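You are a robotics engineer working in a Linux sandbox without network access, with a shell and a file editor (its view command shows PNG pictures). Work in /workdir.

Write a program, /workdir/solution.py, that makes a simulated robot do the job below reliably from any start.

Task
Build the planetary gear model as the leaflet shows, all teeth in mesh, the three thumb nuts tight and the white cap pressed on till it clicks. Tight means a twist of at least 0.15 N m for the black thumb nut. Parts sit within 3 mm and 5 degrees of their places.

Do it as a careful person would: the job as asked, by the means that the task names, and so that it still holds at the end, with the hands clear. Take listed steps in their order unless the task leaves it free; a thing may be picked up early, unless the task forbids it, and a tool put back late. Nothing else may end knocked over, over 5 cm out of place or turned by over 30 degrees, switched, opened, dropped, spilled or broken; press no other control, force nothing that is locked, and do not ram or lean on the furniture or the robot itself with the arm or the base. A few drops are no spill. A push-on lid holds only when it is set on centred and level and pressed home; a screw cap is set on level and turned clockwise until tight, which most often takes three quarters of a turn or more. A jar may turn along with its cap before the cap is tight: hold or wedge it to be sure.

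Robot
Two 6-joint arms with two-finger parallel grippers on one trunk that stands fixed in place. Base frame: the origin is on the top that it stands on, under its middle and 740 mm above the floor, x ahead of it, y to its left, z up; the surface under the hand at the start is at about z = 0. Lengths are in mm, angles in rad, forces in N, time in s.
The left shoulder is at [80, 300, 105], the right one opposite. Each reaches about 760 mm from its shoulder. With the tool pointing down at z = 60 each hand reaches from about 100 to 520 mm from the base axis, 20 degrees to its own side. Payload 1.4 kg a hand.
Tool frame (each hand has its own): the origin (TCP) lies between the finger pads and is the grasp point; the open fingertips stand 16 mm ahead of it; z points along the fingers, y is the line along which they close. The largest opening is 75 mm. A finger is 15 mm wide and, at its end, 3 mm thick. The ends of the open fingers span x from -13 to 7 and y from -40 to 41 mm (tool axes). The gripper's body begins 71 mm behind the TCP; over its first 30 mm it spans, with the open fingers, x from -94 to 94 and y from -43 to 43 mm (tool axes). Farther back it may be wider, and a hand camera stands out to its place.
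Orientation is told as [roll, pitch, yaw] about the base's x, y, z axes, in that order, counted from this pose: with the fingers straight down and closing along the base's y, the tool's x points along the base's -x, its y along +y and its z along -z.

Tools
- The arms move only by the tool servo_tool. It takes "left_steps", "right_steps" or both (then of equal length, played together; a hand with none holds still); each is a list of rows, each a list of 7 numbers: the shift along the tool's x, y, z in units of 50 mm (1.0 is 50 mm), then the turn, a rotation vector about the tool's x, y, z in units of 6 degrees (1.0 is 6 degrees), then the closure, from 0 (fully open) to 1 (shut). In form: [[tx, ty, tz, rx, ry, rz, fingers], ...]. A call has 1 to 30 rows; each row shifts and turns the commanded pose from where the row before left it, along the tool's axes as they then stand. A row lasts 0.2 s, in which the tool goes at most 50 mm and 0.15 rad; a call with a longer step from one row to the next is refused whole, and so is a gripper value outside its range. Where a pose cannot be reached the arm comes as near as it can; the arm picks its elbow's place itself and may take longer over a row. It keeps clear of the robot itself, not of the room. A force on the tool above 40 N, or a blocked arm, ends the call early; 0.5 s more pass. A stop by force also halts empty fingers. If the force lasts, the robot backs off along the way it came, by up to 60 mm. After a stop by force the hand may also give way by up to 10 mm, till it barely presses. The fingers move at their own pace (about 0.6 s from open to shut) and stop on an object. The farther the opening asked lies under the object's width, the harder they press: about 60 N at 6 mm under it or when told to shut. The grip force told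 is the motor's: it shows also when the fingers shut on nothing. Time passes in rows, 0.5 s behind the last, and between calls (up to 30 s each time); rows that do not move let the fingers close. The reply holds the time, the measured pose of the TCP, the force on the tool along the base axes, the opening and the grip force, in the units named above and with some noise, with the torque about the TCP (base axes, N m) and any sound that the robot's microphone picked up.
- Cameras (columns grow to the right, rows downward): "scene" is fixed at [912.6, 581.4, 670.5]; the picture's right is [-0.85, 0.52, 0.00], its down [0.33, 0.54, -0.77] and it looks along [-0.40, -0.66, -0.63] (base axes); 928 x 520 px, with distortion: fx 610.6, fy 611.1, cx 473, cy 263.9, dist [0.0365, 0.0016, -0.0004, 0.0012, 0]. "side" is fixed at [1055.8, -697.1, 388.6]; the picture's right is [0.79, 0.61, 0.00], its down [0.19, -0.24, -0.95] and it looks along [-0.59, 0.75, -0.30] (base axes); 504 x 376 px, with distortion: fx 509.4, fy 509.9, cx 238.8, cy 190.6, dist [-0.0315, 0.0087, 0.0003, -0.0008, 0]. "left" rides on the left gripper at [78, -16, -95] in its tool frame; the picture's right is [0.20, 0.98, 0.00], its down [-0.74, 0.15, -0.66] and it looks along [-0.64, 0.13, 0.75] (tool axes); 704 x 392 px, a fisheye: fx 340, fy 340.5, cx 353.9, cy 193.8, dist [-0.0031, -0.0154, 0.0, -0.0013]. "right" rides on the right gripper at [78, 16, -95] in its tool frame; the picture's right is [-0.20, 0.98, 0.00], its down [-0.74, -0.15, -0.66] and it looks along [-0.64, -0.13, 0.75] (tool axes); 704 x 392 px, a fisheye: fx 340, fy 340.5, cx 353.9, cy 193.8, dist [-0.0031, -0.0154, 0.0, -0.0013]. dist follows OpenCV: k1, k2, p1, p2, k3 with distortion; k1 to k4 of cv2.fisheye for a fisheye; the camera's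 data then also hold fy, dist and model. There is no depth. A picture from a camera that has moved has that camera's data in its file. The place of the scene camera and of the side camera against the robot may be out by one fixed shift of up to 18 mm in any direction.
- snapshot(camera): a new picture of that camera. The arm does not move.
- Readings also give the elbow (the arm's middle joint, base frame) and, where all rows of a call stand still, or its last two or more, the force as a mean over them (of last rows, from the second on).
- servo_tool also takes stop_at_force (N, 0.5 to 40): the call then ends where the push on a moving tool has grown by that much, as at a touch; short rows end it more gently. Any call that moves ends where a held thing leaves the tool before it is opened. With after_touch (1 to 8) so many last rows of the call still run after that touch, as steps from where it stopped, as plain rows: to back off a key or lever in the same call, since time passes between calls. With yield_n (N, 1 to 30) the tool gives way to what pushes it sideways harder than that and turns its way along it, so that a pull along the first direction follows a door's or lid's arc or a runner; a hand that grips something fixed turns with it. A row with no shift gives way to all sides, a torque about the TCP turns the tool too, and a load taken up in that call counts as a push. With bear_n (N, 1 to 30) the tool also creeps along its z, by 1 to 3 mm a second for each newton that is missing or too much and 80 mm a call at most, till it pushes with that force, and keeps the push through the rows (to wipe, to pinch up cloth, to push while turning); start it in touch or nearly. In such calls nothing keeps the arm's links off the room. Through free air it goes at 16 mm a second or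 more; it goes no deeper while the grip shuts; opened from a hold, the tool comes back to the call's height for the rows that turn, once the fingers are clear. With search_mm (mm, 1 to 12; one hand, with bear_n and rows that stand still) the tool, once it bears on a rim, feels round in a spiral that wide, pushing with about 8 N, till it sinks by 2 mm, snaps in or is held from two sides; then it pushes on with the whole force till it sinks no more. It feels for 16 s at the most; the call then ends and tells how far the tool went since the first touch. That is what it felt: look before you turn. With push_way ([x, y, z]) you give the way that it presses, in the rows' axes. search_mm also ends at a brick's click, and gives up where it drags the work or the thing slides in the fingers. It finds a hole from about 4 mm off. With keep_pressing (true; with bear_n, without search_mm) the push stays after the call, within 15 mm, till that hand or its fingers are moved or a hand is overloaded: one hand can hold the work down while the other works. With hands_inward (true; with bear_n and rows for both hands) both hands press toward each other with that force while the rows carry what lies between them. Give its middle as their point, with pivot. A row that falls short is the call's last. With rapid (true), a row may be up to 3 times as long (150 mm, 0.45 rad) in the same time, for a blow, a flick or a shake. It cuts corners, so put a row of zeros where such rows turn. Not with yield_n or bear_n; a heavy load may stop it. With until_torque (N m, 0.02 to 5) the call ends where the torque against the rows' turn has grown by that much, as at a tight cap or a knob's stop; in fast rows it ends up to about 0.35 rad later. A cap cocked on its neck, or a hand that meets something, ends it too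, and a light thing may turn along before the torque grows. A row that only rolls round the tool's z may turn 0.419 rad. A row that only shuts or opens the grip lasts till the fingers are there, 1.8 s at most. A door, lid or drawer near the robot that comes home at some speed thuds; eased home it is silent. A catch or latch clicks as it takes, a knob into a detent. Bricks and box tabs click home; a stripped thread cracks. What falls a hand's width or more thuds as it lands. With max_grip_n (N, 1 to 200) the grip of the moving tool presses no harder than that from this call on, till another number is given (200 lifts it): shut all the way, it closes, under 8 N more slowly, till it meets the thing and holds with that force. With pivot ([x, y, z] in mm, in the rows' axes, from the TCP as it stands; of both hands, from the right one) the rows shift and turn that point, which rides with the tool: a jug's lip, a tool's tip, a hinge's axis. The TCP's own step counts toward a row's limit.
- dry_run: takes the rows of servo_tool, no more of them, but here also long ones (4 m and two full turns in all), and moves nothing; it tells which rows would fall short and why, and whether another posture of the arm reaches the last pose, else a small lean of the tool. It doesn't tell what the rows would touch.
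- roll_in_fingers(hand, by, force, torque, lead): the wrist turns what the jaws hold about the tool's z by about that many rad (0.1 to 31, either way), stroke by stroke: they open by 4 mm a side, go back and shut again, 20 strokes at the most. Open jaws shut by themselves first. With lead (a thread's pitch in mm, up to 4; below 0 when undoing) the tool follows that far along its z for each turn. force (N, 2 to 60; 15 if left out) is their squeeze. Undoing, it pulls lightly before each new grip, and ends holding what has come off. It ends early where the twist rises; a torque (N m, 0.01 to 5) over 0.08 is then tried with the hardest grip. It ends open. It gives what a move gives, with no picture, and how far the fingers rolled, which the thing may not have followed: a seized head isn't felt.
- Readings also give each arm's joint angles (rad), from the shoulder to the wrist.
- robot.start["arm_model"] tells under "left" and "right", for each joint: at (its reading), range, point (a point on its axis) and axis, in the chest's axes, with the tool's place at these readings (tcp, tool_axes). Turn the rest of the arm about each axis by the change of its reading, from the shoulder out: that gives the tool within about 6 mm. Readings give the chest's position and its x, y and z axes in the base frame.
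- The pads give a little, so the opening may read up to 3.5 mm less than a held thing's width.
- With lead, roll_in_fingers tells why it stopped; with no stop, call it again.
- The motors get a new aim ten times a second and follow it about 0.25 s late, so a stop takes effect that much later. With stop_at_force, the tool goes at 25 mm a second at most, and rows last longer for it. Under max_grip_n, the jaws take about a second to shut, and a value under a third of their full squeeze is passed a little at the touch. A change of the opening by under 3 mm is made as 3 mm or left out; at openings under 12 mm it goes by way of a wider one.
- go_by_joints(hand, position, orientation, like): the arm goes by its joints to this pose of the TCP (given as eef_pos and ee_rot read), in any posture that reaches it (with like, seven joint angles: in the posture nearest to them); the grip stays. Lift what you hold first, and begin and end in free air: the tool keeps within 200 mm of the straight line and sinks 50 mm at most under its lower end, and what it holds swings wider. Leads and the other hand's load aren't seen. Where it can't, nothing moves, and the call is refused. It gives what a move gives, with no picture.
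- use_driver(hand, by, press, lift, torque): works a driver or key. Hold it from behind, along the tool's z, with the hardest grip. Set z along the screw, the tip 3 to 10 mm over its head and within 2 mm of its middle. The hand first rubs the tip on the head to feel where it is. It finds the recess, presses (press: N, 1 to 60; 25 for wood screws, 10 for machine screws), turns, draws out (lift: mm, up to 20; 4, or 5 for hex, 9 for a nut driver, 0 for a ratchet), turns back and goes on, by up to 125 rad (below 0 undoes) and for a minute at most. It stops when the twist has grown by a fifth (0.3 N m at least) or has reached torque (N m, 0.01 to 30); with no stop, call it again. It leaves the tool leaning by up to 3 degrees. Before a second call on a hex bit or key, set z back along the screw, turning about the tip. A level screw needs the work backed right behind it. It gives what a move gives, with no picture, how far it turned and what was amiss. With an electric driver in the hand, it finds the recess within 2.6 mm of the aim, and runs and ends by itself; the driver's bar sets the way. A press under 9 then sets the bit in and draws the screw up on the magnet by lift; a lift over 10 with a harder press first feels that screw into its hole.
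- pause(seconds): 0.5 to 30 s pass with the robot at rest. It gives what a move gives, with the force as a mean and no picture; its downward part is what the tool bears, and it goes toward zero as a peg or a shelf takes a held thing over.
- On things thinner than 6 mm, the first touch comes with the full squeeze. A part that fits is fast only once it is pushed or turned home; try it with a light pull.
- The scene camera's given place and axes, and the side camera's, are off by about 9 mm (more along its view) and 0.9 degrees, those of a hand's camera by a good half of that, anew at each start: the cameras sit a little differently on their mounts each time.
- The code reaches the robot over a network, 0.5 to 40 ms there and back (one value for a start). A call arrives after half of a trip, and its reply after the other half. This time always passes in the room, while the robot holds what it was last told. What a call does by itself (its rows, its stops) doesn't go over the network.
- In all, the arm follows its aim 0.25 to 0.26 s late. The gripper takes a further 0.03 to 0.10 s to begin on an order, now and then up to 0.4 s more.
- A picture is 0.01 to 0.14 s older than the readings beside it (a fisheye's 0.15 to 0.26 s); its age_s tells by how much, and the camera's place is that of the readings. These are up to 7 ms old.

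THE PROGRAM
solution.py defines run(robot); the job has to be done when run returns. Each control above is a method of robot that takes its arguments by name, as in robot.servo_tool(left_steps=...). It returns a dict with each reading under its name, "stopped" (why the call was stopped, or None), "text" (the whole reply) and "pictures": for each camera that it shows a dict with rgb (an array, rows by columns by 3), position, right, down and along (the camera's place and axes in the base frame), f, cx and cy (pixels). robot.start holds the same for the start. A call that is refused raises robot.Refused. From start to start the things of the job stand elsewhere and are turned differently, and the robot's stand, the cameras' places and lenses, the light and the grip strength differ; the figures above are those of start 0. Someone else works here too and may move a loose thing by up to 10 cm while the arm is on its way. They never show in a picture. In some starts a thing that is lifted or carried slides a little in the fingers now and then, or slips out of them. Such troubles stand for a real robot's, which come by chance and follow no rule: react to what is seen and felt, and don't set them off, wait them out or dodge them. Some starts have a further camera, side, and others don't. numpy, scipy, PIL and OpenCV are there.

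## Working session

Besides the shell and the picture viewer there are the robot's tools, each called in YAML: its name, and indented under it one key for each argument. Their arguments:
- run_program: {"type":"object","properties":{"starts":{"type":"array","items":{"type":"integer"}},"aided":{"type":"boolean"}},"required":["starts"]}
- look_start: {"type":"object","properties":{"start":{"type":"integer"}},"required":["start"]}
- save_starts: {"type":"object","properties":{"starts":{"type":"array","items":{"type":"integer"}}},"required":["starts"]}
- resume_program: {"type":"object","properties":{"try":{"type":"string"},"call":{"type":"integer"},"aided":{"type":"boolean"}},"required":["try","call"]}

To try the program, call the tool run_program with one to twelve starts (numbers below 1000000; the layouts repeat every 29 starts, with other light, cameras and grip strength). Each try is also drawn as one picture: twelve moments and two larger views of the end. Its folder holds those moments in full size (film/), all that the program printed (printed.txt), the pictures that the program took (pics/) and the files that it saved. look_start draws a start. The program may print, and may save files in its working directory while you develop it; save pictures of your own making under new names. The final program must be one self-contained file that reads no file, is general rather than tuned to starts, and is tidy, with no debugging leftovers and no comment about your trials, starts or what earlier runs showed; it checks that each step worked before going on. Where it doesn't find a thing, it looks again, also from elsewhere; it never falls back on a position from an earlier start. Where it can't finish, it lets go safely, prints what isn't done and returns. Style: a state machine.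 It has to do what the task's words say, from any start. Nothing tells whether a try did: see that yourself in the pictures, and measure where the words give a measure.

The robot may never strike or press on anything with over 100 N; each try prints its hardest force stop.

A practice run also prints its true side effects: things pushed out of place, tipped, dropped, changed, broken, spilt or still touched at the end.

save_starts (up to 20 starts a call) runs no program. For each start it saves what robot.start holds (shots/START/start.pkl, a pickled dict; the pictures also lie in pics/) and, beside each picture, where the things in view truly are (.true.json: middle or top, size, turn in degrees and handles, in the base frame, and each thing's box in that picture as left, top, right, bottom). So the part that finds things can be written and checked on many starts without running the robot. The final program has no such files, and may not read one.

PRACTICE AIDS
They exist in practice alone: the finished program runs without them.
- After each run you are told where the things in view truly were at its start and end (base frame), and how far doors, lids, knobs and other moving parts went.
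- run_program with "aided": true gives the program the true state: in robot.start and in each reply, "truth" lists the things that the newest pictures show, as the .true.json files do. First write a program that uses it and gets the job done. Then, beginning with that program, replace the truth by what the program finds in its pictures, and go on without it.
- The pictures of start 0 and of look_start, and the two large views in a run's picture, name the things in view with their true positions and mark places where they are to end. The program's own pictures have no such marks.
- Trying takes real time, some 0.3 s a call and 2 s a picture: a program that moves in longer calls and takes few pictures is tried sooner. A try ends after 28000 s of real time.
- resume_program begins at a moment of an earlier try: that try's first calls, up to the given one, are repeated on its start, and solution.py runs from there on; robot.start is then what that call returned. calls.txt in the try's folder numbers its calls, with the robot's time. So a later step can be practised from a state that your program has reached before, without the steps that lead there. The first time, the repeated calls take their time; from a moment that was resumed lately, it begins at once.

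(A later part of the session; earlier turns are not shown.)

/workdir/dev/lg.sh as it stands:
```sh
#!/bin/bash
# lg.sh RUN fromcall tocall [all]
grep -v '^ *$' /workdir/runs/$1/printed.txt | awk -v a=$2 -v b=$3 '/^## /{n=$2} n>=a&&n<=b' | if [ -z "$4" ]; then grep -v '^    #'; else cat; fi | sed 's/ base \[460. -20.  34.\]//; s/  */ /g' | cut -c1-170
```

```bash
cd /workdir; bash dev/lg.sh 025_start25 905 945 all | sed 's/ base .*//; s/F \[[^]]*\] //' | cut -c1-130 | head -40;  bash dev/lg.sh 025_start28 380 520 | grep -v '^##.*\(line_up\)' | sed 's/ base .*//' | cut -c1-130 | head -40
```

```text
## 915 find_part carrier [0 0] t=1137 real=2487
 #918 CARRIER 1.00/315 [400.88 309.43 17.43] d[9.44 1.21 0.43] [ 0.13 0.29 -1.55]
## 918 find_part carrier [0 0] t=1140 real=2490
 #921 CARRIER 1.00/311 [401.06 311.42 17.74] d[-0.24 -6.49 0.74] [ 0.17 -0.22 8.64]
## 921 take_part carrier [0 0] t=1143 real=2494
 #924 CARRIER 0.99/240 [400.98 311.04 17.67] d[-0.3 0.25 -0.08] [ 0.05 -0.32 0.05]
 settle True 1 [-0.01 -0.9 0.1 ] [-0.24 -1. -0.18] q2 2.09
 # grip 12.9 47.5
 #930 CARRIER 1.00/174 [402. 312.19 28.11] d[ 0.95 -0.8 -0.06] [-0.01 -0.43 0.18]
## 930 carry_part carrier [0 0] t=1154 real=2505
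 #933 STACK 0.42/541 [427.2 8.88 16.11] d[-1.15 5.68 -2.29] [0.62 0.42 0.29]
 #933 STACK 0.76/565 [447.83 12.14 19.28] d[19.53 8.6 0.88] [-0.07 -0.46 -1.71]
 #933 CARRIER 0.43/175 [429.23 0.88 100.37] d[-0.26 0.04 0.24] [ 0.76 -1.56 0.09]
 #933 CARRIER 0.44/163 [434.93 4.99 100.54] d[ 0.39 -6.95 0.39] [ -2.58 -10.29 12.02]
 #933 CARRIER 0.45/155 [435.49 5.54 100.31] d[ 0.59 -7.71 0.16] [ -3.42 -11.85 12.37]
carry_part: the carrier does not show in the fingers
## 933 recover carrier [0 0] t=1159 real=2515
## 935 carry_part carrier [0 0] t=1161 real=2518
 #938 STACK 0.36/527 [429.38 3.41 18.06] d[ 0.95 0.18 -0.34] [ 0.28 -0.08 -0.37]
 #938 STACK 0.71/567 [448.02 12.52 19.33] d[19.73 8.98 0.93] [-0.09 -0.46 -1.71]
 #938 CARRIER 0.38/182 [426.09 4.48 90.17] d[ 1. 0.29 -2.29] [ 0.56 -3.33 -2.9 ]
 #938 CARRIER 0.40/205 [425.69 6.87 89.76] d[ 3.26 -0.58 -2.72] [ 7.1 -6.63 7.54]
 #938 CARRIER 0.39/180 [437.75 7.18 93.44] d[ -2.56 -11.12 1.03] [-8.12 -7.15 22.03]
carry_part: the carrier does not show in the fingers
## 938 recover carrier [0 0] t=1164 real=2522
 settle False 5 [26.7 -0.92 -5.07] [-0.17 -7.43 -0. ] q2 2.07
## 382 take_part planet gear [ 22.5 -38.97] t=512 real=852
 settle True 4 [-0.77 -0.22 0.55] [ 0.21 -0.62 -0.19] q2 2.03
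## 394 carry_part planet gear [ 22.5 -38.97] t=525 real=867
 => 397 off [ 0.67 -5.79 61.03] tip [0.21 1.31] yaw -0.7 F [3.3 0.6 2.1] w 49.1 TRUE [ 1.5 -5.03] z 60.6 yaw 160.0 tilt 1
 => 400 off [-2.06 -0.94 41.48] tip [1.22 0.12] yaw 0.5 F [4.5 1.3 0.5] w 49.1 TRUE [-1.5 -1.03] z 40.6 yaw 150.0 tilt 1
 settle True 1 [-0.54 -0.27 -6.4 ] [-0.01 -0.76 -0.69] q2 1.28
## 401 pass_gate planet gear [ 22.5 -38.97] t=536 real=885
 => 406 off [-0.7 -0.18 23.91] tip [2.57 0.68] yaw 0.6 F [-1.8 -0.6 -0.1] w 49.1 TRUE [ 0.5 -0.03] z 22.6 yaw 150.0 tilt 3
 settle True 5 [-0.62 -0.26 -7.46] [ 0.81 -0.97 -1.04] q2 1.33
 => 413 off [ 0.63 1.94 26.5 ] tip [0.26 0.4 ] yaw 1.2 F [-2.7 -1.1 -1.2] w 49.1 TRUE [0.5 1.97] z 26.6 yaw 150.0 tilt 0
 settle True 2 [-0.64 -0.12 -7.38] [ 1. -1. -1.] q2 1.33
 => 417 off [ 1.55 0.68 26.51] tip [0.08 0.53] yaw 1.1 F [-1.4 -0.5 -1.5] w 49.1 TRUE [1.5 0.97] z 25.6 yaw 150.0 tilt 0
## 417 pass_gate planet gear [ 22.5 -38.97] t=550 real=908
 => 422 off [-0.44 -0.11 9.23] tip [2.18 1.46] yaw 1.3 F [-2.4 -1.1 -1.2] w 49.1 TRUE [-0.5 -0.03] z 7.6 yaw 150.0 tilt 2
 settle False 12 [-0.67 -0.06 -7.76] [ 0.91 -1.02 -1.03] q2 1.36
 => 436 off [ 2.22 1. 18.11] tip [-0.15 0.44] yaw 1.0 F [-2.5 -0.5 -2.1] w 49.1 TRUE [1.5 0.97] z 17.6 yaw 150.0 tilt 0
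 settle True 3 [ 0.07 -0.09 -7.19] [ 0.93 -1.03 -1.05] q2 1.36
 => 441 off [ 0.78 1.4 16.84] tip [0.3 0.47] yaw 1.1 F [-4.2 -1.2 -2.3] w 49.1 TRUE [0.5 1.97] z 16.6 yaw 150.0 tilt 0
 settle True 2 [-0.11 -0.46 -7.1 ] [ 0.97 -1.02 -1.03] q2 1.36
 => 445 off [ 1.31 0.78 16.91] tip [0.12 0.61] yaw 1.0 F [-3.5 -0.6 -1.5] w 49.1 TRUE [0.5 0.97] z 16.6 yaw 150.0 tilt 0
## 445 pass_gate planet gear [ 22.5 -38.97] t=575 real=960
 => 450 off [ 0.29 -0.45 8.75] tip [1.46 1.17] yaw 1.1 F [3.8 0.3 0.9] w 49.1 TRUE [-0.5 -0.03] z 7.6 yaw 150.0 tilt 1
## 450 push_home planet gear [ 22.5 -38.97] t=580 real=981
 => 455 off [ 0.28 -0.28 8.71] tip [-0.01 -0.02] yaw 0.7 F [-4.2 -2.5 -1.3] w 49.1 TRUE [-0.5 -1.03] z 8.6 yaw 150.0 tilt 0
 => 460 off [ 0.11 -0.02 8.11] tip [-0.01 -0.85] yaw 0.7 F [-2.9 -1.1 0.2] w 49.1 TRUE [-0.5 -1.03] z 7.6 yaw 150.0 tilt 1
 => 465 off [-0.04 0.11 7.83] tip [-0. -1.26] yaw 0.8 F [-1.8 -1.7 -0.4] w 49.1 TRUE [-0.5 -1.03] z 6.6 yaw 150.0 tilt 1
 => 470 off [-0.15 0.29 7.69] tip [ 0.04 -1.77] yaw 0.7 F [-3.9 -1.6 0.5] w 49.1 TRUE [-0.5 -1.03] z 6.6 yaw 150.0 tilt 2
 [471] stopped in row 10 (right hand): the arm was blocked (hand on something outside); the commanded pose is now the measured one
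 => 475 off [-0.41 0.27 7.25] tip [ 0.19 -2.09] yaw 0.7 F [-0.3 -2.8 4.1] w 49.1 TRUE [-0.5 -1.03] z 5.6 yaw 150.0 tilt 2
 [476] stopped in row 8 (right hand): the arm was blocked (hand on something outside); the commanded pose is now the measured one
 => 480 off [-0.29 0.49 7.23] tip [-0.04 -2.64] yaw 0.6 F [-3.2 -2.8 3.2] w 49.1 TRUE [-0.5 -1.03] z 5.6 yaw 150.0 tilt 3
push_home: the planet gear does not go home
## 480 recover planet gear [ 22.5 -38.97] t=616 real=1149
## 484 find_part planet gear [ 22.5 -38.97] t=622 real=1173
 anchor right False [-0.9 -1.16 -1.43 0.12 0.38 -0.05] dt 0.8
## 489 take_part planet gear [ 22.5 -38.97] t=626 real=1179
 settle True 2 [ 0.67 0.17 -0.44] [ 0.64 -0.03 -1.16] q2 1.29
 => 498 off [0.19 0.05 3.11] tip [-0.01 0.12] yaw -0.0 F [-2. -0.4 0. ] w 49.1 TRUE [-0.5 -1.03] z 2.6 yaw 160.0 tilt 0
## 498 push_home planet gear [ 22.5 -38.97] t=636 real=1198
 => 503 off [-0.11 0.32 2.87] tip [-0.11 0.11] yaw -0.2 F [-0.5 -1.2 0.1] w 49.5 TRUE [ 0.5 -1.03] z 2.6 yaw 160.0 tilt 0
```

```bash
cd /workdir; ls; wc -l src/*.py dev/sol.py; cat dev/build.sh; cat solution.py
```

```text
dev
pics
runs
shots
solution.py
src
start0
    88 src/a_geometry.py
   193 src/b_shapes.py
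   218 src/c_vision.py
   362 src/d_arm.py
    85 src/e_parts.py
   636 src/f_builder.py
  1582 dev/sol.py
  3164 total
#!/bin/bash
cat /workdir/src/[a-z]_*.py > /workdir/dev/sol.py
import sys; sys.path.insert(0,'/workdir/dev')
from dv import *
def run(robot):
    drive(robot,budget=6500)
```

```bash
cd /workdir; cat src/d_arm.py
```

```text
# ---------------------------------------------------------------- one arm

JOINTS = [0, 1, 3, 4, 5, 6]                                      # the third of the seven readings is fixed
STIFFNESS = np.array([70.0, 70.0, 60.0, 20.0, 12.0, 12.0])       # N m / rad
DRAG = np.array([6.0, 22.0, 18.0, 21.0, 16.0, 12.0]) / 1000      # a moving joint trails its command by this
SAG = np.array([0.0, 5.0, 5.0, 0.0, 0.0, 0.0]) / 1000            # the joint's weight pulls it this far
BREAKAWAY = np.array([17.0, 51.0, 38.0, 29.0, 27.0, 21.0]) / 1000  # the least one-row pulse that moves a joint
PULSE_GAIN = np.array([0.5, 0.9, 0.9, 0.55, 0.6, 0.55])          # motion for each rad of pulse beyond that
LONGEST_TAP = np.array([30, 18, 18, 30, 30, 30]) / 1000          # the most that one pulse is asked to do
SCATTER = np.array([1.2, 4.0, 8.0, 2.2, 2.0, 1.5]) / 1000         # how much the motion of one pulse varies
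PLAY = np.array([3.0, 1.5, 1.5, 3.0, 3.0, 3.0]) / 1000           # what no calibration tells of a joint
STRETCHED = 0.62                                                  # below this the elbow is too straight to work with
FOLDED = np.array([0.0, -0.35, 1.45, 1.25, 1.57, 0.0])            # the hand drawn in, above the leaflet
PARKED, ACROSS = -0.9, 1.5                                        # the folded arm swung outwards or inwards
FINGERTIP = np.array([5.5, 0.0, 18.3])                            # the leaning fingers' lowest point
TURNING_DRAG = 0.12                                               # N m that the joints' friction shows in a turn
OPEN = 75.0
ROW_UNITS = np.repeat([50, 6 * DEG], 3)
GRAIN = np.repeat([0.1, 0.001], 3)                                # rows count in whole steps of this size


class Arm:
    """One arm, with what its camera has shown of where the hand truly is.

    errors holds the shift of the arm's base (3), the joints' offsets (6) and the step from the
    camera's nominal mount to its true one (6).
    """

    def __init__(self, robot, side):
        self.robot, self.side, self.partner = robot, side, None
        model, chest = robot.start["arm_model"][side], np.array(robot.start["chest position"])
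        self.zero = np.array(model["at"])[JOINTS]
        self.limits = np.array(model["range"])[JOINTS]
        self.pivots = np.array(model["point"])[JOINTS] + chest
        self.spindles = np.array(model["axis"])[JOINTS]
        self.spindles /= norm(self.spindles, axis=1, keepdims=True)
        self.tip = frame(model["tcp"] + chest, Rotation.from_matrix(np.transpose(model["tool_axes"])).as_matrix())
        s = self.outwards = 1 if side == "left" else -1
        axes = [[0.2017 * s, -0.7392, -0.6426], [0.9794, 0.1527 * s, 0.1319 * s], [0, -0.656, 0.7548]]
        self.mount = frame((78, -16 * s, -95), Rotation.from_matrix(axes).as_matrix())
        self.errors = np.zeros(15)
        self.cover = np.diag(np.square([22, 22, 5] + [2.5 * DEG] * 6 + [6] * 3 + [0.6 * DEG] * 3))
        self.breakaway = np.array([BREAKAWAY, BREAKAWAY])
        self.balance, self.heard = 1.0, ""
        self.start_from(robot.start)
        self.closure = 1 - min(self.opening / OPEN, 1)

    # -- kinematics

    def chain(self, joints):
        """The tool's pose by the nominal model, and its Jacobian."""
        pose, pivots, spindles = np.eye(4), [], []
        for pivot, spindle, angle in zip(self.pivots, self.spindles, joints - self.zero):
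            pivots.append(carry(pose, pivot))
            spindles.append(pose[:3, :3] @ spindle)
            axes = turned(spindle * angle)
            pose = pose @ frame(pivot - axes @ pivot, axes)
        pose = pose @ self.tip
        return pose, np.hstack([np.cross(spindles, pose[:3, 3] - pivots), spindles]).T

    def tool_at(self, joints, errors=None):
        errors = self.errors if errors is None else errors
        return frame(errors[:3]) @ self.chain(joints + errors[3:9])[0]

    def camera_at(self, joints, errors=None):
        errors = self.errors if errors is None else errors
        return self.tool_at(joints, errors) @ nudged(self.mount, errors[9:])

    @property
    def tool(self):
        return self.tool_at(self.joints)

    def miss(self, goal, joints):
        """Shift and turn from the tool to the goal, and the Jacobian there."""
        pose, jacobian = self.chain(joints + self.errors[3:9])
        return np.r_[goal[:3, 3] - pose[:3, 3] - self.errors[:3], turn_of(goal[:3, :3] @ pose[:3, :3].T)], jacobian

    def joints_for(self, goal, near=None):
        joints = np.array(self.aim if near is None else near)
        scale = np.array([1, 1, 1, 200, 200, 200])
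        for _ in range(50):
            miss, jacobian = self.miss(goal, joints)
            miss, jacobian = miss * scale, jacobian * scale[:, None]
            if norm(miss) < 1e-3:
                return self.limits.mean(1) + wrap(joints - self.limits.mean(1))
            step = np.linalg.solve(jacobian.T @ jacobian + 0.01 * np.eye(6), jacobian.T @ miss)
            joints += step * min(1, 0.3 / np.abs(step).max())
        raise Trouble(f"the {self.side} arm cannot reach {goal[:3, 3].round()}")

    def room(self, goal):
        """How far from its limit the tightest joint would be at this pose."""
        try:
            joints = self.joints_for(goal, self.zero)
        except Trouble:
            return -1.0
        return min((joints - self.limits[:, 0]).min(), (self.limits[:, 1] - joints).min(), 0.55 * (joints[2] - STRETCHED))

    def eased(self, goal):
        """The pose, leaning outwards as much more as the arm needs to reach it."""
        across = self.bearing_to(goal[:3, 3]) + np.pi / 2
        for lean in np.arange(0, 40, 2) * DEG:
            pose = swung(goal, goal[:3, 3], polar(-lean, across))
            if self.room(pose) > 0.03:
                return pose
        raise Trouble(f"the {self.side} arm cannot reach {goal[:3, 3].round()}")

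    def bearing_to(self, place):
        way = place[:2] - self.pivots[0, :2] - self.errors[:2]
        return np.arctan2(way[1], way[0])

    # -- readings and commands

    def read(self, reply):
        rough = np.array(reply[f"{self.side}_joint angles"])[JOINTS]
        pose, jacobian = self.chain(rough)
        rows = jacobian[:3]
        gap = reply[f"{self.side}_eef_pos"] - pose[:3, 3]
        self.joints = rough + rows.T @ np.linalg.solve(rows @ rows.T + 200 ** 2 * np.eye(3), gap)
        self.opening = reply[f"{self.side}_gripper_width"]
        self.squeeze = reply[f"{self.side}_gripper_force"]
        self.force = np.array(reply[f"{self.side}_force"])
        self.moment = np.array(reply[f"{self.side}_moment"])
        self.heard += str(reply.get("heard", ""))

    def start_from(self, reply):
        """Takes the measured pose for the commanded one, as the robot does for both arms at any stop."""
        self.read(reply)
        self.aim, self.command, self.adrift = self.joints, self.chain(self.joints)[0], True

    def anchor(self):
        """Rows are relative, and a stop leaves the command known only roughly: this gives it anew, in free air."""
        if not self.adrift:
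            return
        angles = Rotation.from_matrix(self.command[:3, :3] @ hand_axes(0, 0)).as_euler("xyz")
        try:
            reply = self.robot.go_by_joints(hand=self.side, position=self.command[:3, 3].tolist(),
                                            orientation=angles.tolist(), like=np.insert(self.aim, 2, 0).tolist())
        except self.robot.Refused as refusal:
            print(f"the {self.side} arm is not anchored yet: {refusal}")
            return
        self.adrift, self.breakaway = False, (self.breakaway + BREAKAWAY) / 2
        self.heed(reply)

    def heed(self, reply):
        if reply["stopped"]:
            self.start_from(reply)
            self.partner.start_from(reply)
            raise Trouble(f"the {self.side} arm was stopped: {reply['stopped']}")
        self.read(reply)

    def play(self, path, opening=None, **options):
        """Commands the joint vectors of the path, a row each, with more rows where a step is too long."""
        if opening is not None:
            self.closure = float(np.clip(1 - opening / OPEN, 0, 1))
        longest = np.array([45, 0.135]) * (3 if options.get("rapid") else 1)
        aims = [self.aim]
        for joints in np.clip(path, self.limits[:, 0] + 0.003, self.limits[:, 1] - 0.003):
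            step = step_between(self.chain(aims[-1])[0], self.chain(joints)[0])
            pieces = int(max(norm(step[:3]) / longest[0], norm(step[3:]) / longest[1])) + 1
            aims += list(np.linspace(aims[-1], joints, pieces + 1)[1:])
        for start in range(1, len(aims), 30):
            rows = []
            for self.aim in aims[start:start + 30]:
                step = np.round(step_between(self.command, self.chain(self.aim)[0]) / GRAIN) * GRAIN
                self.command = nudged(self.command, step)
                rows.append([*(step / ROW_UNITS).tolist(), self.closure])
            self.heed(self.robot.servo_tool(**{f"{self.side}_steps": rows}, **options))

    def wait(self, seconds=0.5):
        self.read(self.robot.pause(seconds=seconds))

    def path_to(self, goal, stride, start=None):
        """Joint vectors along the straight line from the tool to the goal."""
        joints = self.joints if start is None else start
        pose = self.tool_at(joints)
        step = step_between(pose, goal)
        count = int(max(norm(step[:3]) / stride, norm(step[3:]) / (stride / 280))) + 1
        path = []
        for share in np.arange(1, count + 1) / count:
            joints = self.joints_for(nudged(pose, step * share), joints)
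            path.append(joints)
        return path

    def lead(self, path):
        """The commands that make the joints keep to the path in spite of their friction."""
        ways = np.diff([self.joints] + list(path), axis=0)
        sense = np.clip((0.5 * ways + 0.1 * ways.sum(0)) / 0.002, -1, 1)
        return list(path + sense * DRAG - SAG)

    def move(self, *goals, stride=30, opening=None):
        """Goes through the goals in straight lines and lets the joints rest at the last."""
        path = []
        for goal in goals:
            path += self.path_to(goal, stride, path[-1] if path else None)
        commands = self.lead(path)
        self.play(commands + [commands[-1], path[-1] - SAG], opening)

    def swing(self, poses, opening):
        """Sets the fingers and then goes briskly through the poses, a row each."""
        path = []
        for pose in poses:
            path.append(self.joints_for(pose, path[-1] if path else self.joints))
        commands = self.lead(path)
        self.play([self.aim] + commands + [commands[-1], path[-1] - SAG], opening, rapid=True)

    def travel(self, goal, height, opening=None):
        """Goes up to the height, across, and down to the goal."""
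        if self.adrift:
            self.move(self.eased(raised(self.tool, max(0, height - self.tool[2, 3]))), opening=opening)
            self.anchor()
        corners = [raised(pose, height - pose[2, 3]) for pose in (self.tool, goal) if pose[2, 3] < height - 5]
        self.move(*[self.eased(pose) for pose in corners + [goal]], opening=opening)

    def fold(self, swing):
        """Draws the arm in and swings it about its base."""
        self.anchor()
        self.play([np.r_[self.aim[0], FOLDED[1:]]] + [np.r_[swing, FOLDED[1:]]] * 2)

    def bend_for(self, joints, point, force):
        """How far the command must lie beyond the joints for the tool to press down at the point."""
        pose, jacobian = self.chain(joints + self.errors[3:9])
        lever = point - pose[:3, 3] - self.errors[:3]
        return jacobian.T @ np.r_[-UP, np.cross(lever, -UP)] * force / 1000 / STIFFNESS

    def press(self, goal, point, force):
        """Presses straight down at the point, with the given force once the tool is at the goal."""
        joints = self.joints_for(goal, self.joints)
        command = joints - SAG + self.bend_for(joints, point, force)
        try:
            self.play(list(np.linspace(self.aim, command, 9)[1:]) + [command] * 4)
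        except Trouble:
            pass                    # a hard press ends as a blocked arm
        self.relax()

    def relax(self):
        """Takes back the command to where the joints are."""
        for _ in range(2):
            self.play(list(np.linspace(self.aim, self.joints - SAG, 3)[1:]))

    def twist(self, middle, angle, torque):
        """Turns what the fingers hold slowly clockwise about an upright axis; tells whether it met the torque."""
        path = []
        for share in np.arange(1, 17) / 16:
            path.append(self.joints_for(swung(self.tool, middle, -share * angle * UP), path[-1] if path else self.joints))
        try:
            self.play(self.lead(path), until_torque=torque)
        except Trouble as stop:
            if "torque" not in str(stop):
                raise
            return True
        return self.moment[2] > torque + TURNING_DRAG

    def miss_below(self, goal, point):
        """The miss and the Jacobian of a point of the tool, as they would be after a drop by the shoulder alone."""
        miss, jacobian = self.miss(goal, self.joints)
        shift, drop = np.eye(6), np.eye(6)
        shift[:3, 3:] = np.cross(goal[:3, :3] @ point, np.eye(3))
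        shoulder = shift @ jacobian[:, 1]
        drop[:, 2] = -shoulder / shoulder[2]
        drop[2, 2] = 1
        return drop @ shift @ miss, drop @ shift @ jacobian

    def settle(self, goal, across, heights, tilt=1.2 * DEG, yaw=1.2 * DEG, point=(0, 0, 0), tries=12, wary=False):
        """Taps the joints, which stick, with short pulses till the point hovers between the heights over the goal.

        If wary, it ends as soon as the point has sunk below the goal or something is heard.
        """
        scale, heard = 1 / np.array([across, across, np.ptp(heights) / 2, tilt, tilt, yaw]), self.heard
        for taps in range(tries):
            miss, jacobian = self.miss_below(goal, point)
            if wary and taps and (miss[2] > 0.5 or self.heard != heard):
                return False
            miss[2] += np.mean(heights)
            miss, jacobian = miss * scale, jacobian * scale[:, None]
            if max(norm(miss[:2]), abs(miss[2]), np.abs(miss[3:]).max()) < 1:
                return True
            self.tap(self.likeliest_step(miss, jacobian))
        return False

    def tap(self, step):
        """Moves the joints by about the step, and learns how hard each has to be tapped."""
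        side, before = (step > 0).astype(int), self.joints
        wanted = np.minimum(0.85 * np.abs(step), LONGEST_TAP)
        size = self.breakaway[side, range(6)] + wanted / PULSE_GAIN
        self.play([before - SAG + np.sign(step) * size, before - SAG + 0.5 * step], rapid=True)
        short = wanted - np.sign(step) * (self.joints - before)
        learnt = np.clip(0.5 * short / PULSE_GAIN, -0.007, 0.004) + 0.05 * BREAKAWAY * (short > 0.6 * wanted)
        self.breakaway[side, range(6)] += learnt * (step != 0)
        self.breakaway = np.clip(self.breakaway, 0.5 * BREAKAWAY, 1.6 * BREAKAWAY + 0.004)

    @staticmethod
    def likeliest_step(miss, jacobian):
        """The step, of as few joints as may be, that most likely leaves each part of the miss under one."""
        def solved(moving):
            step = np.zeros(6)
            step[moving] = np.linalg.lstsq(jacobian[:, moving], miss, rcond=None)[0]
            return step

        def risk(step):
            doubt = np.hypot(norm(jacobian * (SCATTER * (step != 0) + 0.15 * np.abs(step)), axis=1), 0.15)
            left = np.maximum(np.abs(miss - jacobian @ step) - 0.7, 0)
            return np.sum(0.5 * (left / doubt) ** 2 + np.log1p(doubt ** 2) / 2 + left)

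        return min((solved((choice >> np.arange(6)) % 2 == 1) for choice in range(1, 64)), key=risk)

    def lower(self, depth, force):
        """Lowers the tool by the shoulder alone, which keeps it on its line, and leans on what it meets."""
        rest, lever = self.joints - SAG, -self.chain(self.joints)[1][2, 1]
        leads = np.linspace(DRAG[1], 1.5 * DRAG[1] + depth / lever + force * lever / 1000 / STIFFNESS[1], 6)
        self.play([rest + lead * np.eye(6)[1] for lead in (*leads, leads[-1])])

    def grip(self, opening, force=200):
        self.play([self.aim] * (6 if force < 200 else 2), opening, max_grip_n=force)

    # -- the hand's camera

    def look(self, blank=True):
        self.wait()
        picture = self.robot.snapshot(camera=self.side)["pictures"][self.side]
        view = View(picture, self.camera_at(self.joints), self.balance)
        if blank:
            view.blank_fingers(self.tool, self.opening)
        return view

    def learn(self, effect, expected, fit, prior):
        """Corrects the errors by a fit that was made with the given prior covariance."""
        gain = self.cover @ effect.T @ inv(prior)
        self.errors = self.errors + gain @ step_between(expected, fit.pose)
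        self.cover = self.cover - gain @ (prior - fit.cover) @ gain.T

    def effect(self, pose, camera_at):
        """How a fixed thing seems to move with each of the errors."""
        camera = camera_at(self.errors)
        return np.array([step_between(pose, camera @ inv(camera_at(self.errors + step)) @ pose)
                         for step in np.eye(15) * 1e-4]).T / 1e-4

    def find_plate(self, view, stack, plate, others=()):
        """Finds the plate, whose pose is the world's anchor, with what is on it, and learns the arm's errors."""
        effect = self.effect(plate, lambda errors: self.camera_at(self.joints, errors))
        play = effect[:, 3:9] * PLAY
        for slack, least in ((1, 0.55), (25, 0.55 if len(stack.members) < 8 else 0.45)):
            prior = effect @ self.cover @ effect.T + slack * (play @ play.T + spread(0.5, 0.5, 0.1 * DEG, 0.1 * DEG))
            fit = view.track(stack, plate, prior, others, tries=4 if prior[0, 0] > 25 else 1)
            if fit.support > least and fit.count > 50:
                self.learn(effect, plate, fit, prior)
                camera = self.camera_at(self.joints)
                seen, view.pose = camera @ inv(view.pose) @ fit.pose, camera
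                return seen
        return None

    def find_fingers(self):
        """Learns how the camera sits on the hand from the outline of the open fingers."""
        view, tool = self.look(blank=False), self.tool
        effect = self.effect(tool, lambda errors: tool @ nudged(self.mount, errors[9:]))
        prior = effect @ self.cover @ effect.T + spread(0.1, 0.1, 0.3 * DEG, 0.3 * DEG)
        fit = view.track(OPEN_FINGERS, tool, prior, tries=4)
        if fit.support < 0.8:
            return False
        self.learn(effect, tool, fit, prior)
        return True
```

```bash
cd /workdir; cat src/e_parts.py; sed -n 1,330p src/f_builder.py
```

```text
# ---------------------------------------------------------------- the kit

BOARD = 9.0               # the kit board's thickness; it lies on the top that the robot stands on


class Part:
    """One kind of part.

    The fingers close on it at hold (in its own frame, their tips' lowest point), where it is width
    wide; radius bounds it, and it lies rest above the board.
    """

    def __init__(self, name, shape, blob, radius, width, hold, squeeze=50, rest=0.0):
        self.name, self.shape, self.blob, self.radius = name, shape, blob, radius
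        self.width, self.hold, self.squeeze, self.rest = width, np.array(hold, float), squeeze, rest

    def fills(self, opening):
        """Whether fingers that have shut to this opening hold the part squarely."""
        return -3.6 < opening - self.width < 1


CARRIER_BLOB = Blob(135, [ring_edge(12, 6)] + repeated([line_edge((-16, 0, 6), (-40, 0, 6), 4)], 3),
                    repeated([ring_edge(36, 3, arc=(-25 * DEG, 25 * DEG))], 3), 0.12, 3)
RING_BLOB = Blob(354, [ring_edge(73, 15)], [ring_edge(40, 8), ring_edge(102, 8)], 0.2)
A_BEARING = Part("bearing", BEARING, Blob(4, [ring_edge(10, 8)], [ring_edge(21, 6)], 0.06), 14, 28, (0, 0, -0.5))
THE_SUN = Part("sun gear", SUN, Blob(46, [ring_edge(16, 15)], [ring_edge(42, 8)], 0.2), 25.5, 50.5, (0, 0, 3))
A_PLANET = Part("planet gear", PLANET, Blob(199, [ring_edge(16, 15)], [ring_edge(38, 8)], 0.1), 25.5, 50.5, (0, 0, 3))
THE_RING = Part("ring gear", RING, RING_BLOB, 78, 13, (0, 71.5, 3))
THE_CARRIER = Part("carrier", CARRIER, CARRIER_BLOB, 54, 14, (-27, 0, -0.2), rest=8)
A_NUT = Part("thumb nut", NUT, Blob("black", [ring_edge(7, 10)], [ring_edge(25, 7)], 0.25), 12, 24, (0, 0, 4))
THE_WHEEL = Part("hand wheel", WHEEL, Blob(24, [ring_edge(22, 9)], [ring_edge(42, 6)], 0.2), 27, 54, (0, 0, 4.5))
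THE_CAP = Part("white cap", CAP, Blob("white", [ring_edge(6, 9)], [ring_edge(22, 7)], 0.4), 10, 20, (0, 0, 3), 35)
PARTS = [A_BEARING, THE_SUN, A_PLANET, THE_RING, THE_CARRIER, A_NUT, THE_WHEEL, THE_CAP]

THREAD, PITCH = 6.0, 0.9  # a nut set on its stud has this far to go, and goes this far for each turn of the hand
TIGHT = 0.3               # N m; twice what is asked


class Gate:
    """A height on a part's way down where it meets a pin's tip, a shoulder or teeth.

    It has to be within play of its line there, and is through once it is bite deeper.
    """

    def __init__(self, height, play, bite=2.0):
        self.height, self.play, self.bite = height, play, bite


class Job:
    """One part to be fitted on the plate, at the slot (x, y), till its underside is at the height seat.

    After its gates it is pushed with the forces pushes in turn. Its turn has to be right within twist.
    The hand's heading at the slot is free, or one of headings (in the plate's frame, the best first).
    """

    def __init__(self, part, slot, gates, seat, pushes, twist=5 * DEG, headings=None):
        self.part, self.slot, self.gates, self.seat = part, np.array(slot), gates, seat
        self.pushes, self.twist, self.headings = pushes, twist, headings
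        self.failures = self.searches = self.looks = 0

    def at(self, height, yaw=0.0):
        return upright((*self.slot, height), yaw)


def leaflet_steps():
    """The leaflet's steps; the jobs within one step may be done in any order."""
    centre, firm, light = (0, 0), (22, 26, 32, 38), (6, 12)
    gear_top, neck_top, hex_top, shaft_top = GEAR_SEAT + np.array([17, 38, 52, 60])
    stud, bearing = Gate(STUD_TOP, 1.5), Gate(SEAT + 8, 0.5, 0.7)
    clear_of_sun = np.r_[0, 180 + np.outer(np.arange(0, 31, 6), (1, -1)).ravel()] * DEG
    return [
        [Job(A_BEARING, centre, [Gate(CENTRE_TOP, 0.4, 0.7)], SEAT, firm)]
        + [Job(A_BEARING, at, [stud, Gate(SHOULDER, 0.4, 0.7)], SEAT, firm) for at in STUDS],
        [Job(THE_SUN, centre, [Gate(CENTRE_TOP, 1.0), bearing], GEAR_SEAT, light + firm)],
        [Job(A_PLANET, at, [stud, Gate(gear_top, 0.7), bearing], GEAR_SEAT, light + firm, 1.5 * DEG,
             np.arctan2(at[1], at[0]) + clear_of_sun) for at in (STUDS[1], STUDS[2], STUDS[0])],
        [Job(THE_RING, centre, [Gate(gear_top, 0.5, 4)], 0, light + (18,), 0.5 * DEG, np.arange(30, 360, 120) * DEG)],
        [Job(THE_CARRIER, centre, [Gate(shaft_top, 1.0), Gate(STUD_TOP, 0.4, 3)], SHOULDER, light, 0.5 * DEG,
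             np.arange(0, 360, 120) * DEG)],
        [Job(A_NUT, at, [Gate(STUD_TOP, 0.5, 2.5)], SHOULDER + 6, light) for at in (STUDS[0], STUDS[2], STUDS[1])],
        [Job(THE_WHEEL, centre, [Gate(shaft_top, 1.0), Gate(hex_top, 0.5)], neck_top, light + firm, 1.5 * DEG)],
        [Job(THE_CAP, centre, [Gate(shaft_top, 0.4)], hex_top + 0.7, (12,) + firm)],
    ]


# ---------------------------------------------------------------- the work, as a state machine

TRAVEL = 122.0            # at this height of the TCP, what the fingers hold clears everything on the board
ASIDE = 130.0             # how far the leaflet is slid out of the working arm's way
STROKE = 155.0            # the longest slide with one pinch
SLOPE = (LEAFLET_TOP - LEAFLET_FOOT) / norm(LEAFLET_TOP - LEAFLET_FOOT)
PATIENCE = 6              # so many mishaps with one part, or apart from the parts, end the work
ROUND_NUT = 34.0          # the fingers' opening between two strokes on a nut

# A part that stays on top of a gate is tried again like this: ahead and sideways (mm), and turned (in twists).
FEELS = [(0, 0, 0), (0, 0, 0), (0, 0, 1.5), (0, 0, -1.5), (-0.8, 0, 0), (0.8, 0, 0), (0, 0.8, 0), (0, -0.8, 0)]


def hand_pose(place, heading, lean):
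    return frame(place, hand_axes(heading * DEG, lean * DEG))


def heading_of(tool):
    return np.arctan2(-tool[0, 1], tool[1, 1])


def grasp_pose(part, middle, heading, lean):
    """The tool's pose for holding the part whose underside's middle is given."""
    axes = hand_axes(heading, lean)
    return frame(carry(upright(middle, heading), part.hold - (3, 0, 0)) - axes @ FINGERTIP, axes)


def on_level(pose, eye, height):
    """The upright pose at the given height that lies on the line of sight to the pose."""
    way = pose[:3, 3] - eye
    return upright(eye + way * (height - eye[2]) / way[2], yaw_of(pose))


def apart(first, second):
    """The level distance between two poses."""
    return norm(first[:2, 3] - second[:2, 3])


def ready_pose(arm):
    return hand_pose((400, arm.outwards * 300, 150), 0, 15)


class Builder:
    """Each state is a method that returns the next state."""

    def __init__(self, robot):
        self.robot = robot
        self.arms = [Arm(robot, "right"), Arm(robot, "left")]
        self.arms[0].partner, self.arms[1].partner = self.arms[::-1]
        self.practised = []       # the arms that have learnt their errors close to the plate
        self.steps = leaflet_steps()
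        self.built = []           # (part, pose on the plate)
        self.loose = []           # (part, pose) of what waits on the board
        self.places = []          # poses to look at for a part that is missing
        self.plate = self.scene_camera = self.leaflet = self.leaflet_home = None
        self.balance = 1.0
        self.arm = self.job = None
        self.spot = self.turn = self.lean = None    # where the part lies; the hand's turn and lean on it
        self.held = None          # the part's pose in the tool's frame
        self.base = None          # the plate's pose by the hand's newest picture
        self.yaw = None           # the turn that the part is to have on the plate
        self.engaged = False      # whether the part may be stuck on its slot, and so must not be lifted
        self.misses = self.mishaps = 0

    def advance(self, state):
        """Runs one state; after a mishap, tells where to go on."""
        try:
            return state()
        except (Trouble, self.robot.Refused) as trouble:
            print(f"{state.__name__}: {trouble}")
        if state in (self.survey, self.calibrate, self.take_stock, self.change_arms, self.look_round, self.tidy_up):
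            self.mishaps += 1
            if self.mishaps < PATIENCE:
                return state
        else:
            self.job.failures += 1
            if self.job.failures <= PATIENCE + 1:
                return self.recover
        return self.report

    # -- the fixed camera

    def scene(self):
        return View(self.robot.snapshot(camera="scene")["pictures"]["scene"], self.scene_camera, self.balance)

    def stack(self, without=None):
        """The plate with what is on it."""
        return Stack([(PLATE, np.eye(4))] + [(part.shape, pose) for part, pose in self.built if pose is not without])

    def survey(self):
        """Finds the plate, which from then on is the anchor for all cameras and both arms."""
        view = self.scene()
        spots = view.scan(PLATE_BLOB, np.array([450, 0, BOARD + PLATE_TOP]), (200, 320), 8, 100)
        fits = [view.track(PLATE, spot @ upright((0, 0, 0), turn), spread(6, 8, DEG, 5 * DEG))
                for spot in spots[:2] for turn in np.arange(4) * np.pi / 2]
        if not fits or max(fit.support for fit in fits) < 0.7:
            raise Trouble("the plate is not in the scene picture")
        seen = max(fits, key=lambda fit: fit.support).pose
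        self.plate = on_level(seen, view.pose[:3, 3], BOARD + PLATE_TOP)
        self.scene_camera = self.plate @ inv(seen) @ view.pose
        self.balance = view.balance_on(seen)
        return self.calibrate

    def calibrate(self):
        """Shows each hand's camera its own fingers and then the plate from several sides."""
        for arm in self.arms:
            s, sightings = arm.outwards, 0
            arm.anchor()
            if arm.joints[1] < 0:
                self.unfold(arm)
            arm.move(hand_pose((330, s * 400, 130), s * 20, 0), hand_pose((250, s * 450, 80), s * 38, -5))
            if not (arm.find_fingers() or arm.find_fingers()):
                raise Trouble(f"the {arm.side} camera does not show the fingers")
            arm.move(hand_pose((330, s * 400, 140), s * 20, 10))
            for x, y, z, heading, lean in ((420, 220, 110, 60, 28), (470, 190, 105, 85, 33), (380, 180, 120, 45, 23)):
                arm.move(hand_pose((x, s * y, z), -s * heading, lean))
                view = arm.look()
                seen = arm.find_plate(view, self.stack(), self.plate)
                if seen is not None:
                    arm.balance, sightings = view.balance_on(seen), sightings + 1
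            arm.move(ready_pose(arm))
            if sightings < 2:
                raise Trouble(f"the {arm.side} camera does not show the plate")
            arm.fold(PARKED)
        self.leaflet = self.leaflet_home = self.find_leaflet(self.scene())
        return self.take_stock

    def find_leaflet(self, view, near=None):
        guesses = [near] if near is not None else view.scan(LEAFLET_BLOB, np.array([280, 0, 0]), (96, 240), 8, 60)[:3]
        fits = [view.track(LEAFLET, guess, spread(10, 4, 0.7 * DEG, 3 * DEG), tries=3) for guess in guesses]
        if not fits or max(fit.support for fit in fits) < 0.6:
            if near is None:
                raise Trouble("the leaflet is not in the scene picture")
            return self.find_leaflet(view)
        return on_level(max(fits, key=lambda fit: fit.support).pose, view.pose[:3, 3], 0)

    def gap_to_plate(self, place):
        return np.abs(carry(inv(self.plate), place)[:2]).max() - 88

    def take_stock(self):
        """Notes where the parts that are still wanted lie."""
        view, self.loose = self.scene(), []
        for part in sorted(PARTS, key=lambda part: -part.radius):
            wanted = sum(job.part is part for step in self.steps for job in step)
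            middle = np.r_[self.plate[:2, 3] + (25, 0), BOARD + part.rest]
            spots = view.scan(part.blob, middle, (175, 480), 3 if part.radius < 20 else 5, 2 * part.radius)
            spots = [spot for spot in spots if self.gap_to_plate(spot[:3, 3]) > part.radius - 8
                     and all(apart(spot, place) > part.radius + other.radius - 8 for other, place in self.loose)]
            self.loose += [(part, spot) for spot in spots[:wanted]]
        return self.choose_job

    def look_round(self):
        """For a part that is missing: first the fixed camera looks again, then the hands, all over the board."""
        self.job.searches += 1
        if self.job.searches > 2:
            print(f"no {self.job.part.name} is to be found")
            return self.tidy_up
        if self.job.searches == 2:
            self.places = [upright((*self.plate[:2, 3] + (x, y), BOARD)) for y in (-330, -170, 170, 330) for x in (-50, 90)]
            return self.choose_job
        if self.arm:
            self.withdraw(0)
        self.take_stock()
        if self.arm:
            self.unfold(self.arm)
        return self.choose_job

    # -- the leaflet's stand, which is in the way of either arm

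    def slide_leaflet(self, arm, goal):
        """Pinches the leaflet's top edge and slides its stand along the board to the goal."""
        s = arm.outwards
        arm.fold(ACROSS)
        self.leaflet = self.find_leaflet(self.scene(), self.leaflet)
        way = np.clip(goal[1, 3] - self.leaflet[1, 3], -STROKE, STROKE)
        goal = frame((0, self.leaflet[1, 3] + way - goal[1, 3], 0)) @ goal
        along = s * 35 - way / 2 - self.leaflet[1, 3]
        pinch = frame(LEAFLET_TOP - 10 * SLOPE + (0, np.clip(along, -150, 150), 0),
                      turned([0, np.arctan2(SLOPE[0], SLOPE[2]), 0]) @ hand_axes(-s * 90 * DEG, 35 * DEG))
        arm.move(self.leaflet @ frame(65 * SLOPE) @ pinch)
        try:
            arm.move(self.leaflet @ pinch, stride=15)
            arm.settle(self.leaflet @ pinch, 3, (-3, 3), 2 * DEG, 2 * DEG, tries=4)
            arm.grip(0, 40)
            if arm.opening > 1.2:
                self.leaflet = self.find_leaflet(self.scene(), self.leaflet)
                pinch = inv(self.leaflet) @ arm.tool
                ahead = frame((0, self.leaflet[1, 3] - goal[1, 3], 0)) @ goal
                arm.move(raised(ahead @ pinch, 4), raised(goal @ pinch, 4), goal @ pinch, stride=10)
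                self.leaflet = goal
        finally:
            arm.grip(OPEN)
            arm.move(frame(65 * SLOPE) @ arm.tool, stride=15)
            arm.play([np.r_[ACROSS, FOLDED[1:]]])
            arm.fold(0)
        self.leaflet = self.find_leaflet(self.scene(), self.leaflet)

    def bring_leaflet(self, arm, y):
        goal = upright((self.leaflet_home[0, 3] + 12, y, 0), yaw_of(self.leaflet_home))
        self.leaflet = self.find_leaflet(self.scene(), self.leaflet)
        for _ in range(4):
            if apart(self.leaflet, goal) > 22:
                self.slide_leaflet(arm, goal)
        if apart(self.leaflet, goal) > 30:
            raise Trouble("the leaflet's stand does not slide")

    def withdraw(self, swing):
        """Takes the working arm up and away from the board."""
        if self.arm.joints[1] > 0:
            self.arm.travel(ready_pose(self.arm), TRAVEL, OPEN)
        self.arm.fold(swing)

    @staticmethod
    def unfold(arm):
        arm.fold(0)
        arm.play([arm.joints_for(ready_pose(arm))])

    def change_arms(self):
        """Parks one arm and makes room for the other, which then learns its errors close to the plate."""
        arm = self.arm_for(self.spot)
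        if self.arm:
            self.withdraw(PARKED)
        self.arm, s = arm, arm.outwards
        self.bring_leaflet(arm, -s * ASIDE)
        self.unfold(arm)
        if arm not in self.practised:
            for x, y, z, heading, lean in ((0, 0, 120, 35, 30), (30, 45, 115, -10, 30), (-10, 0, 115, 70, 33)):
                arm.move(arm.eased(hand_pose((*self.plate[:2, 3] + (x, s * y), z), -s * heading, lean)))
                arm.find_plate(arm.look(), self.stack(), self.plate)
            self.practised.append(arm)
        return self.find_part

    # -- choosing, finding and taking a part

    def arm_for(self, spot):
        aside = spot[1, 3] - self.plate[1, 3]
        return self.arm if self.arm and abs(aside) < 100 else self.arms[int(aside > 0)]

    def choose_job(self):
        self.steps = [step for step in self.steps if step]
        if not self.steps:
            return self.tidy_up
        if self.job not in self.steps[0]:
            self.job, self.places = self.steps[0][0], []
        spots = [spot for part, spot in self.loose if part is self.job.part] or self.places
        if not spots:
            return self.look_round
        self.spot = min(spots, key=lambda spot: (self.arm_for(spot) is not (self.arm or self.arms[0]),
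                                                 apart(spot, self.plate)))
        self.loose = [(part, spot) for part, spot in self.loose if spot is not self.spot]
        self.places = [place for place in self.places if place is not self.spot]
        arm = self.arm_for(self.spot)
        if self.job.part is A_BEARING and not self.job.looks:
            self.job = min(self.steps[0], key=lambda job: norm(carry(self.plate, (*job.slot, 0)) - arm.pivots[0]))
        return self.find_part if arm is self.arm else self.change_arms

    def at_slot(self, pose, within):
        return apart(pose, self.plate @ self.job.at(0)) < within

    def slot_heading(self):
        """The hand's heading at the slot: the job's best that is near the arm's own, or else the nearest."""
        bearing = self.arm.bearing_to(carry(self.plate, (*self.job.slot, 0)))
        if self.job.headings is None:
            return bearing
        turns = wrap(self.job.headings + yaw_of(self.plate) - bearing)
        return bearing + turns[np.maximum(np.abs(turns), 30 * DEG).argmin()]

    def pick_headings(self):
        """The hand's headings at the part, first those where the open fingers have the most room."""
        part, bearing = self.job.part, self.arm.bearing_to(self.spot[:3, 3])
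        if part is THE_CARRIER:
            return [bearing + wrap(yaw_of(self.spot) - bearing, 120 * DEG)]
        if self.at_slot(self.spot, 10):
            return [self.slot_heading()]
        others = self.loose + [(other, self.plate @ pose) for other, pose in self.built]

        def crowding(heading):
            fingers = carry(upright(self.spot[:3, 3], heading), part.hold + np.outer((1, -1), (0, part.width / 2 + 13, 0)))
            gaps = [norm(finger[:2] - pose[:2, 3]) - other.radius for finger in fingers for other, pose in others]
            if self.spot[2, 3] < BOARD + PLATE_TOP / 2:
                gaps += [self.gap_to_plate(finger) for finger in fingers]
            return max(0, 14 - min(gaps, default=14)) + 4 * abs(heading - bearing)

        return sorted(bearing + np.arange(-75, 76, 15) * DEG, key=crowding)

    def plan_grasp(self):
        """Chooses the hand's turn on the part, and the least lean that leaves the arm room there and at the slot."""
        job, heading = self.job, self.slot_heading()
        swing = {THE_WHEEL: 30, A_PLANET: 9}.get(job.part, 4) * DEG
        top = carry(self.plate, (*job.slot, job.gates[0].height + 5))
        for pick in self.pick_headings():
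            poses = [(self.spot[:3, 3] + 10 * UP, pick), (top, heading - swing), (top, heading + swing)]
            for room, lean in product((0.14, 0.05), np.arange(33 if job.part is A_PLANET else 20, 45) * DEG):
                if all(self.arm.room(grasp_pose(job.part, place, way, lean)) > room for place, way in poses):
                    self.turn, self.lean = pick - yaw_of(self.spot), lean
                    return
        raise Trouble(f"the {job.part.name} is out of the {self.arm.side} arm's reach")

    def grasp_at(self, height):
        return grasp_pose(self.job.part, self.spot[:3, 3] + height * UP, yaw_of(self.spot) + self.turn, self.lean)

    def guesses(self, view):
        """Poses where the part may be, the likeliest first: on its slot, or lying about on some level."""
        job, part = self.job, self.job.part
        if self.at_slot(self.spot, 60):
            for height in np.arange(job.seat, job.gates[0].height + 4, 5):
                yield self.plate @ job.at(height)
        for level in dict.fromkeys((BOARD + part.rest, BOARD, 0, BOARD + PLATE_TOP)):
            spots = view.scan(part.blob, np.r_[self.spot[:2, 3], level], (129, 129), 3, 2 * part.radius)
            yield from sorted(spots, key=lambda spot: apart(spot, self.spot))[:4]

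    def make_out(self, view):
        """The pose of a part of the wanted kind, not yet built in, that the picture shows."""
        part, eye = self.job.part, view.pose[:3, 3]
        done = [self.plate @ pose for other, pose in self.built if other is part]
        for guess in self.guesses(view):
            fit = view.track(part.shape, guess, spread(4, 3, 0.4 * DEG, 5 * DEG), [(self.stack(), self.plate)],
                             part is THE_CARRIER)
            if (fit.support > 0.7 and fit.count > 24
                    and all(apart(on_level(fit.pose, eye, pose[2, 3]), pose) > part.radius for pose in done)):
                return upright(fit.pose[:3, 3], yaw_of(fit.pose))
        return None

    def find_part(self):
        """Looks for the part from above the place where it is thought to be."""
        arm, job = self.arm, self.job
        job.looks += 1
        if job.looks > 4 * PATIENCE:
            print(f"the {job.part.name} cannot be got hold of")
            return self.tidy_up
```

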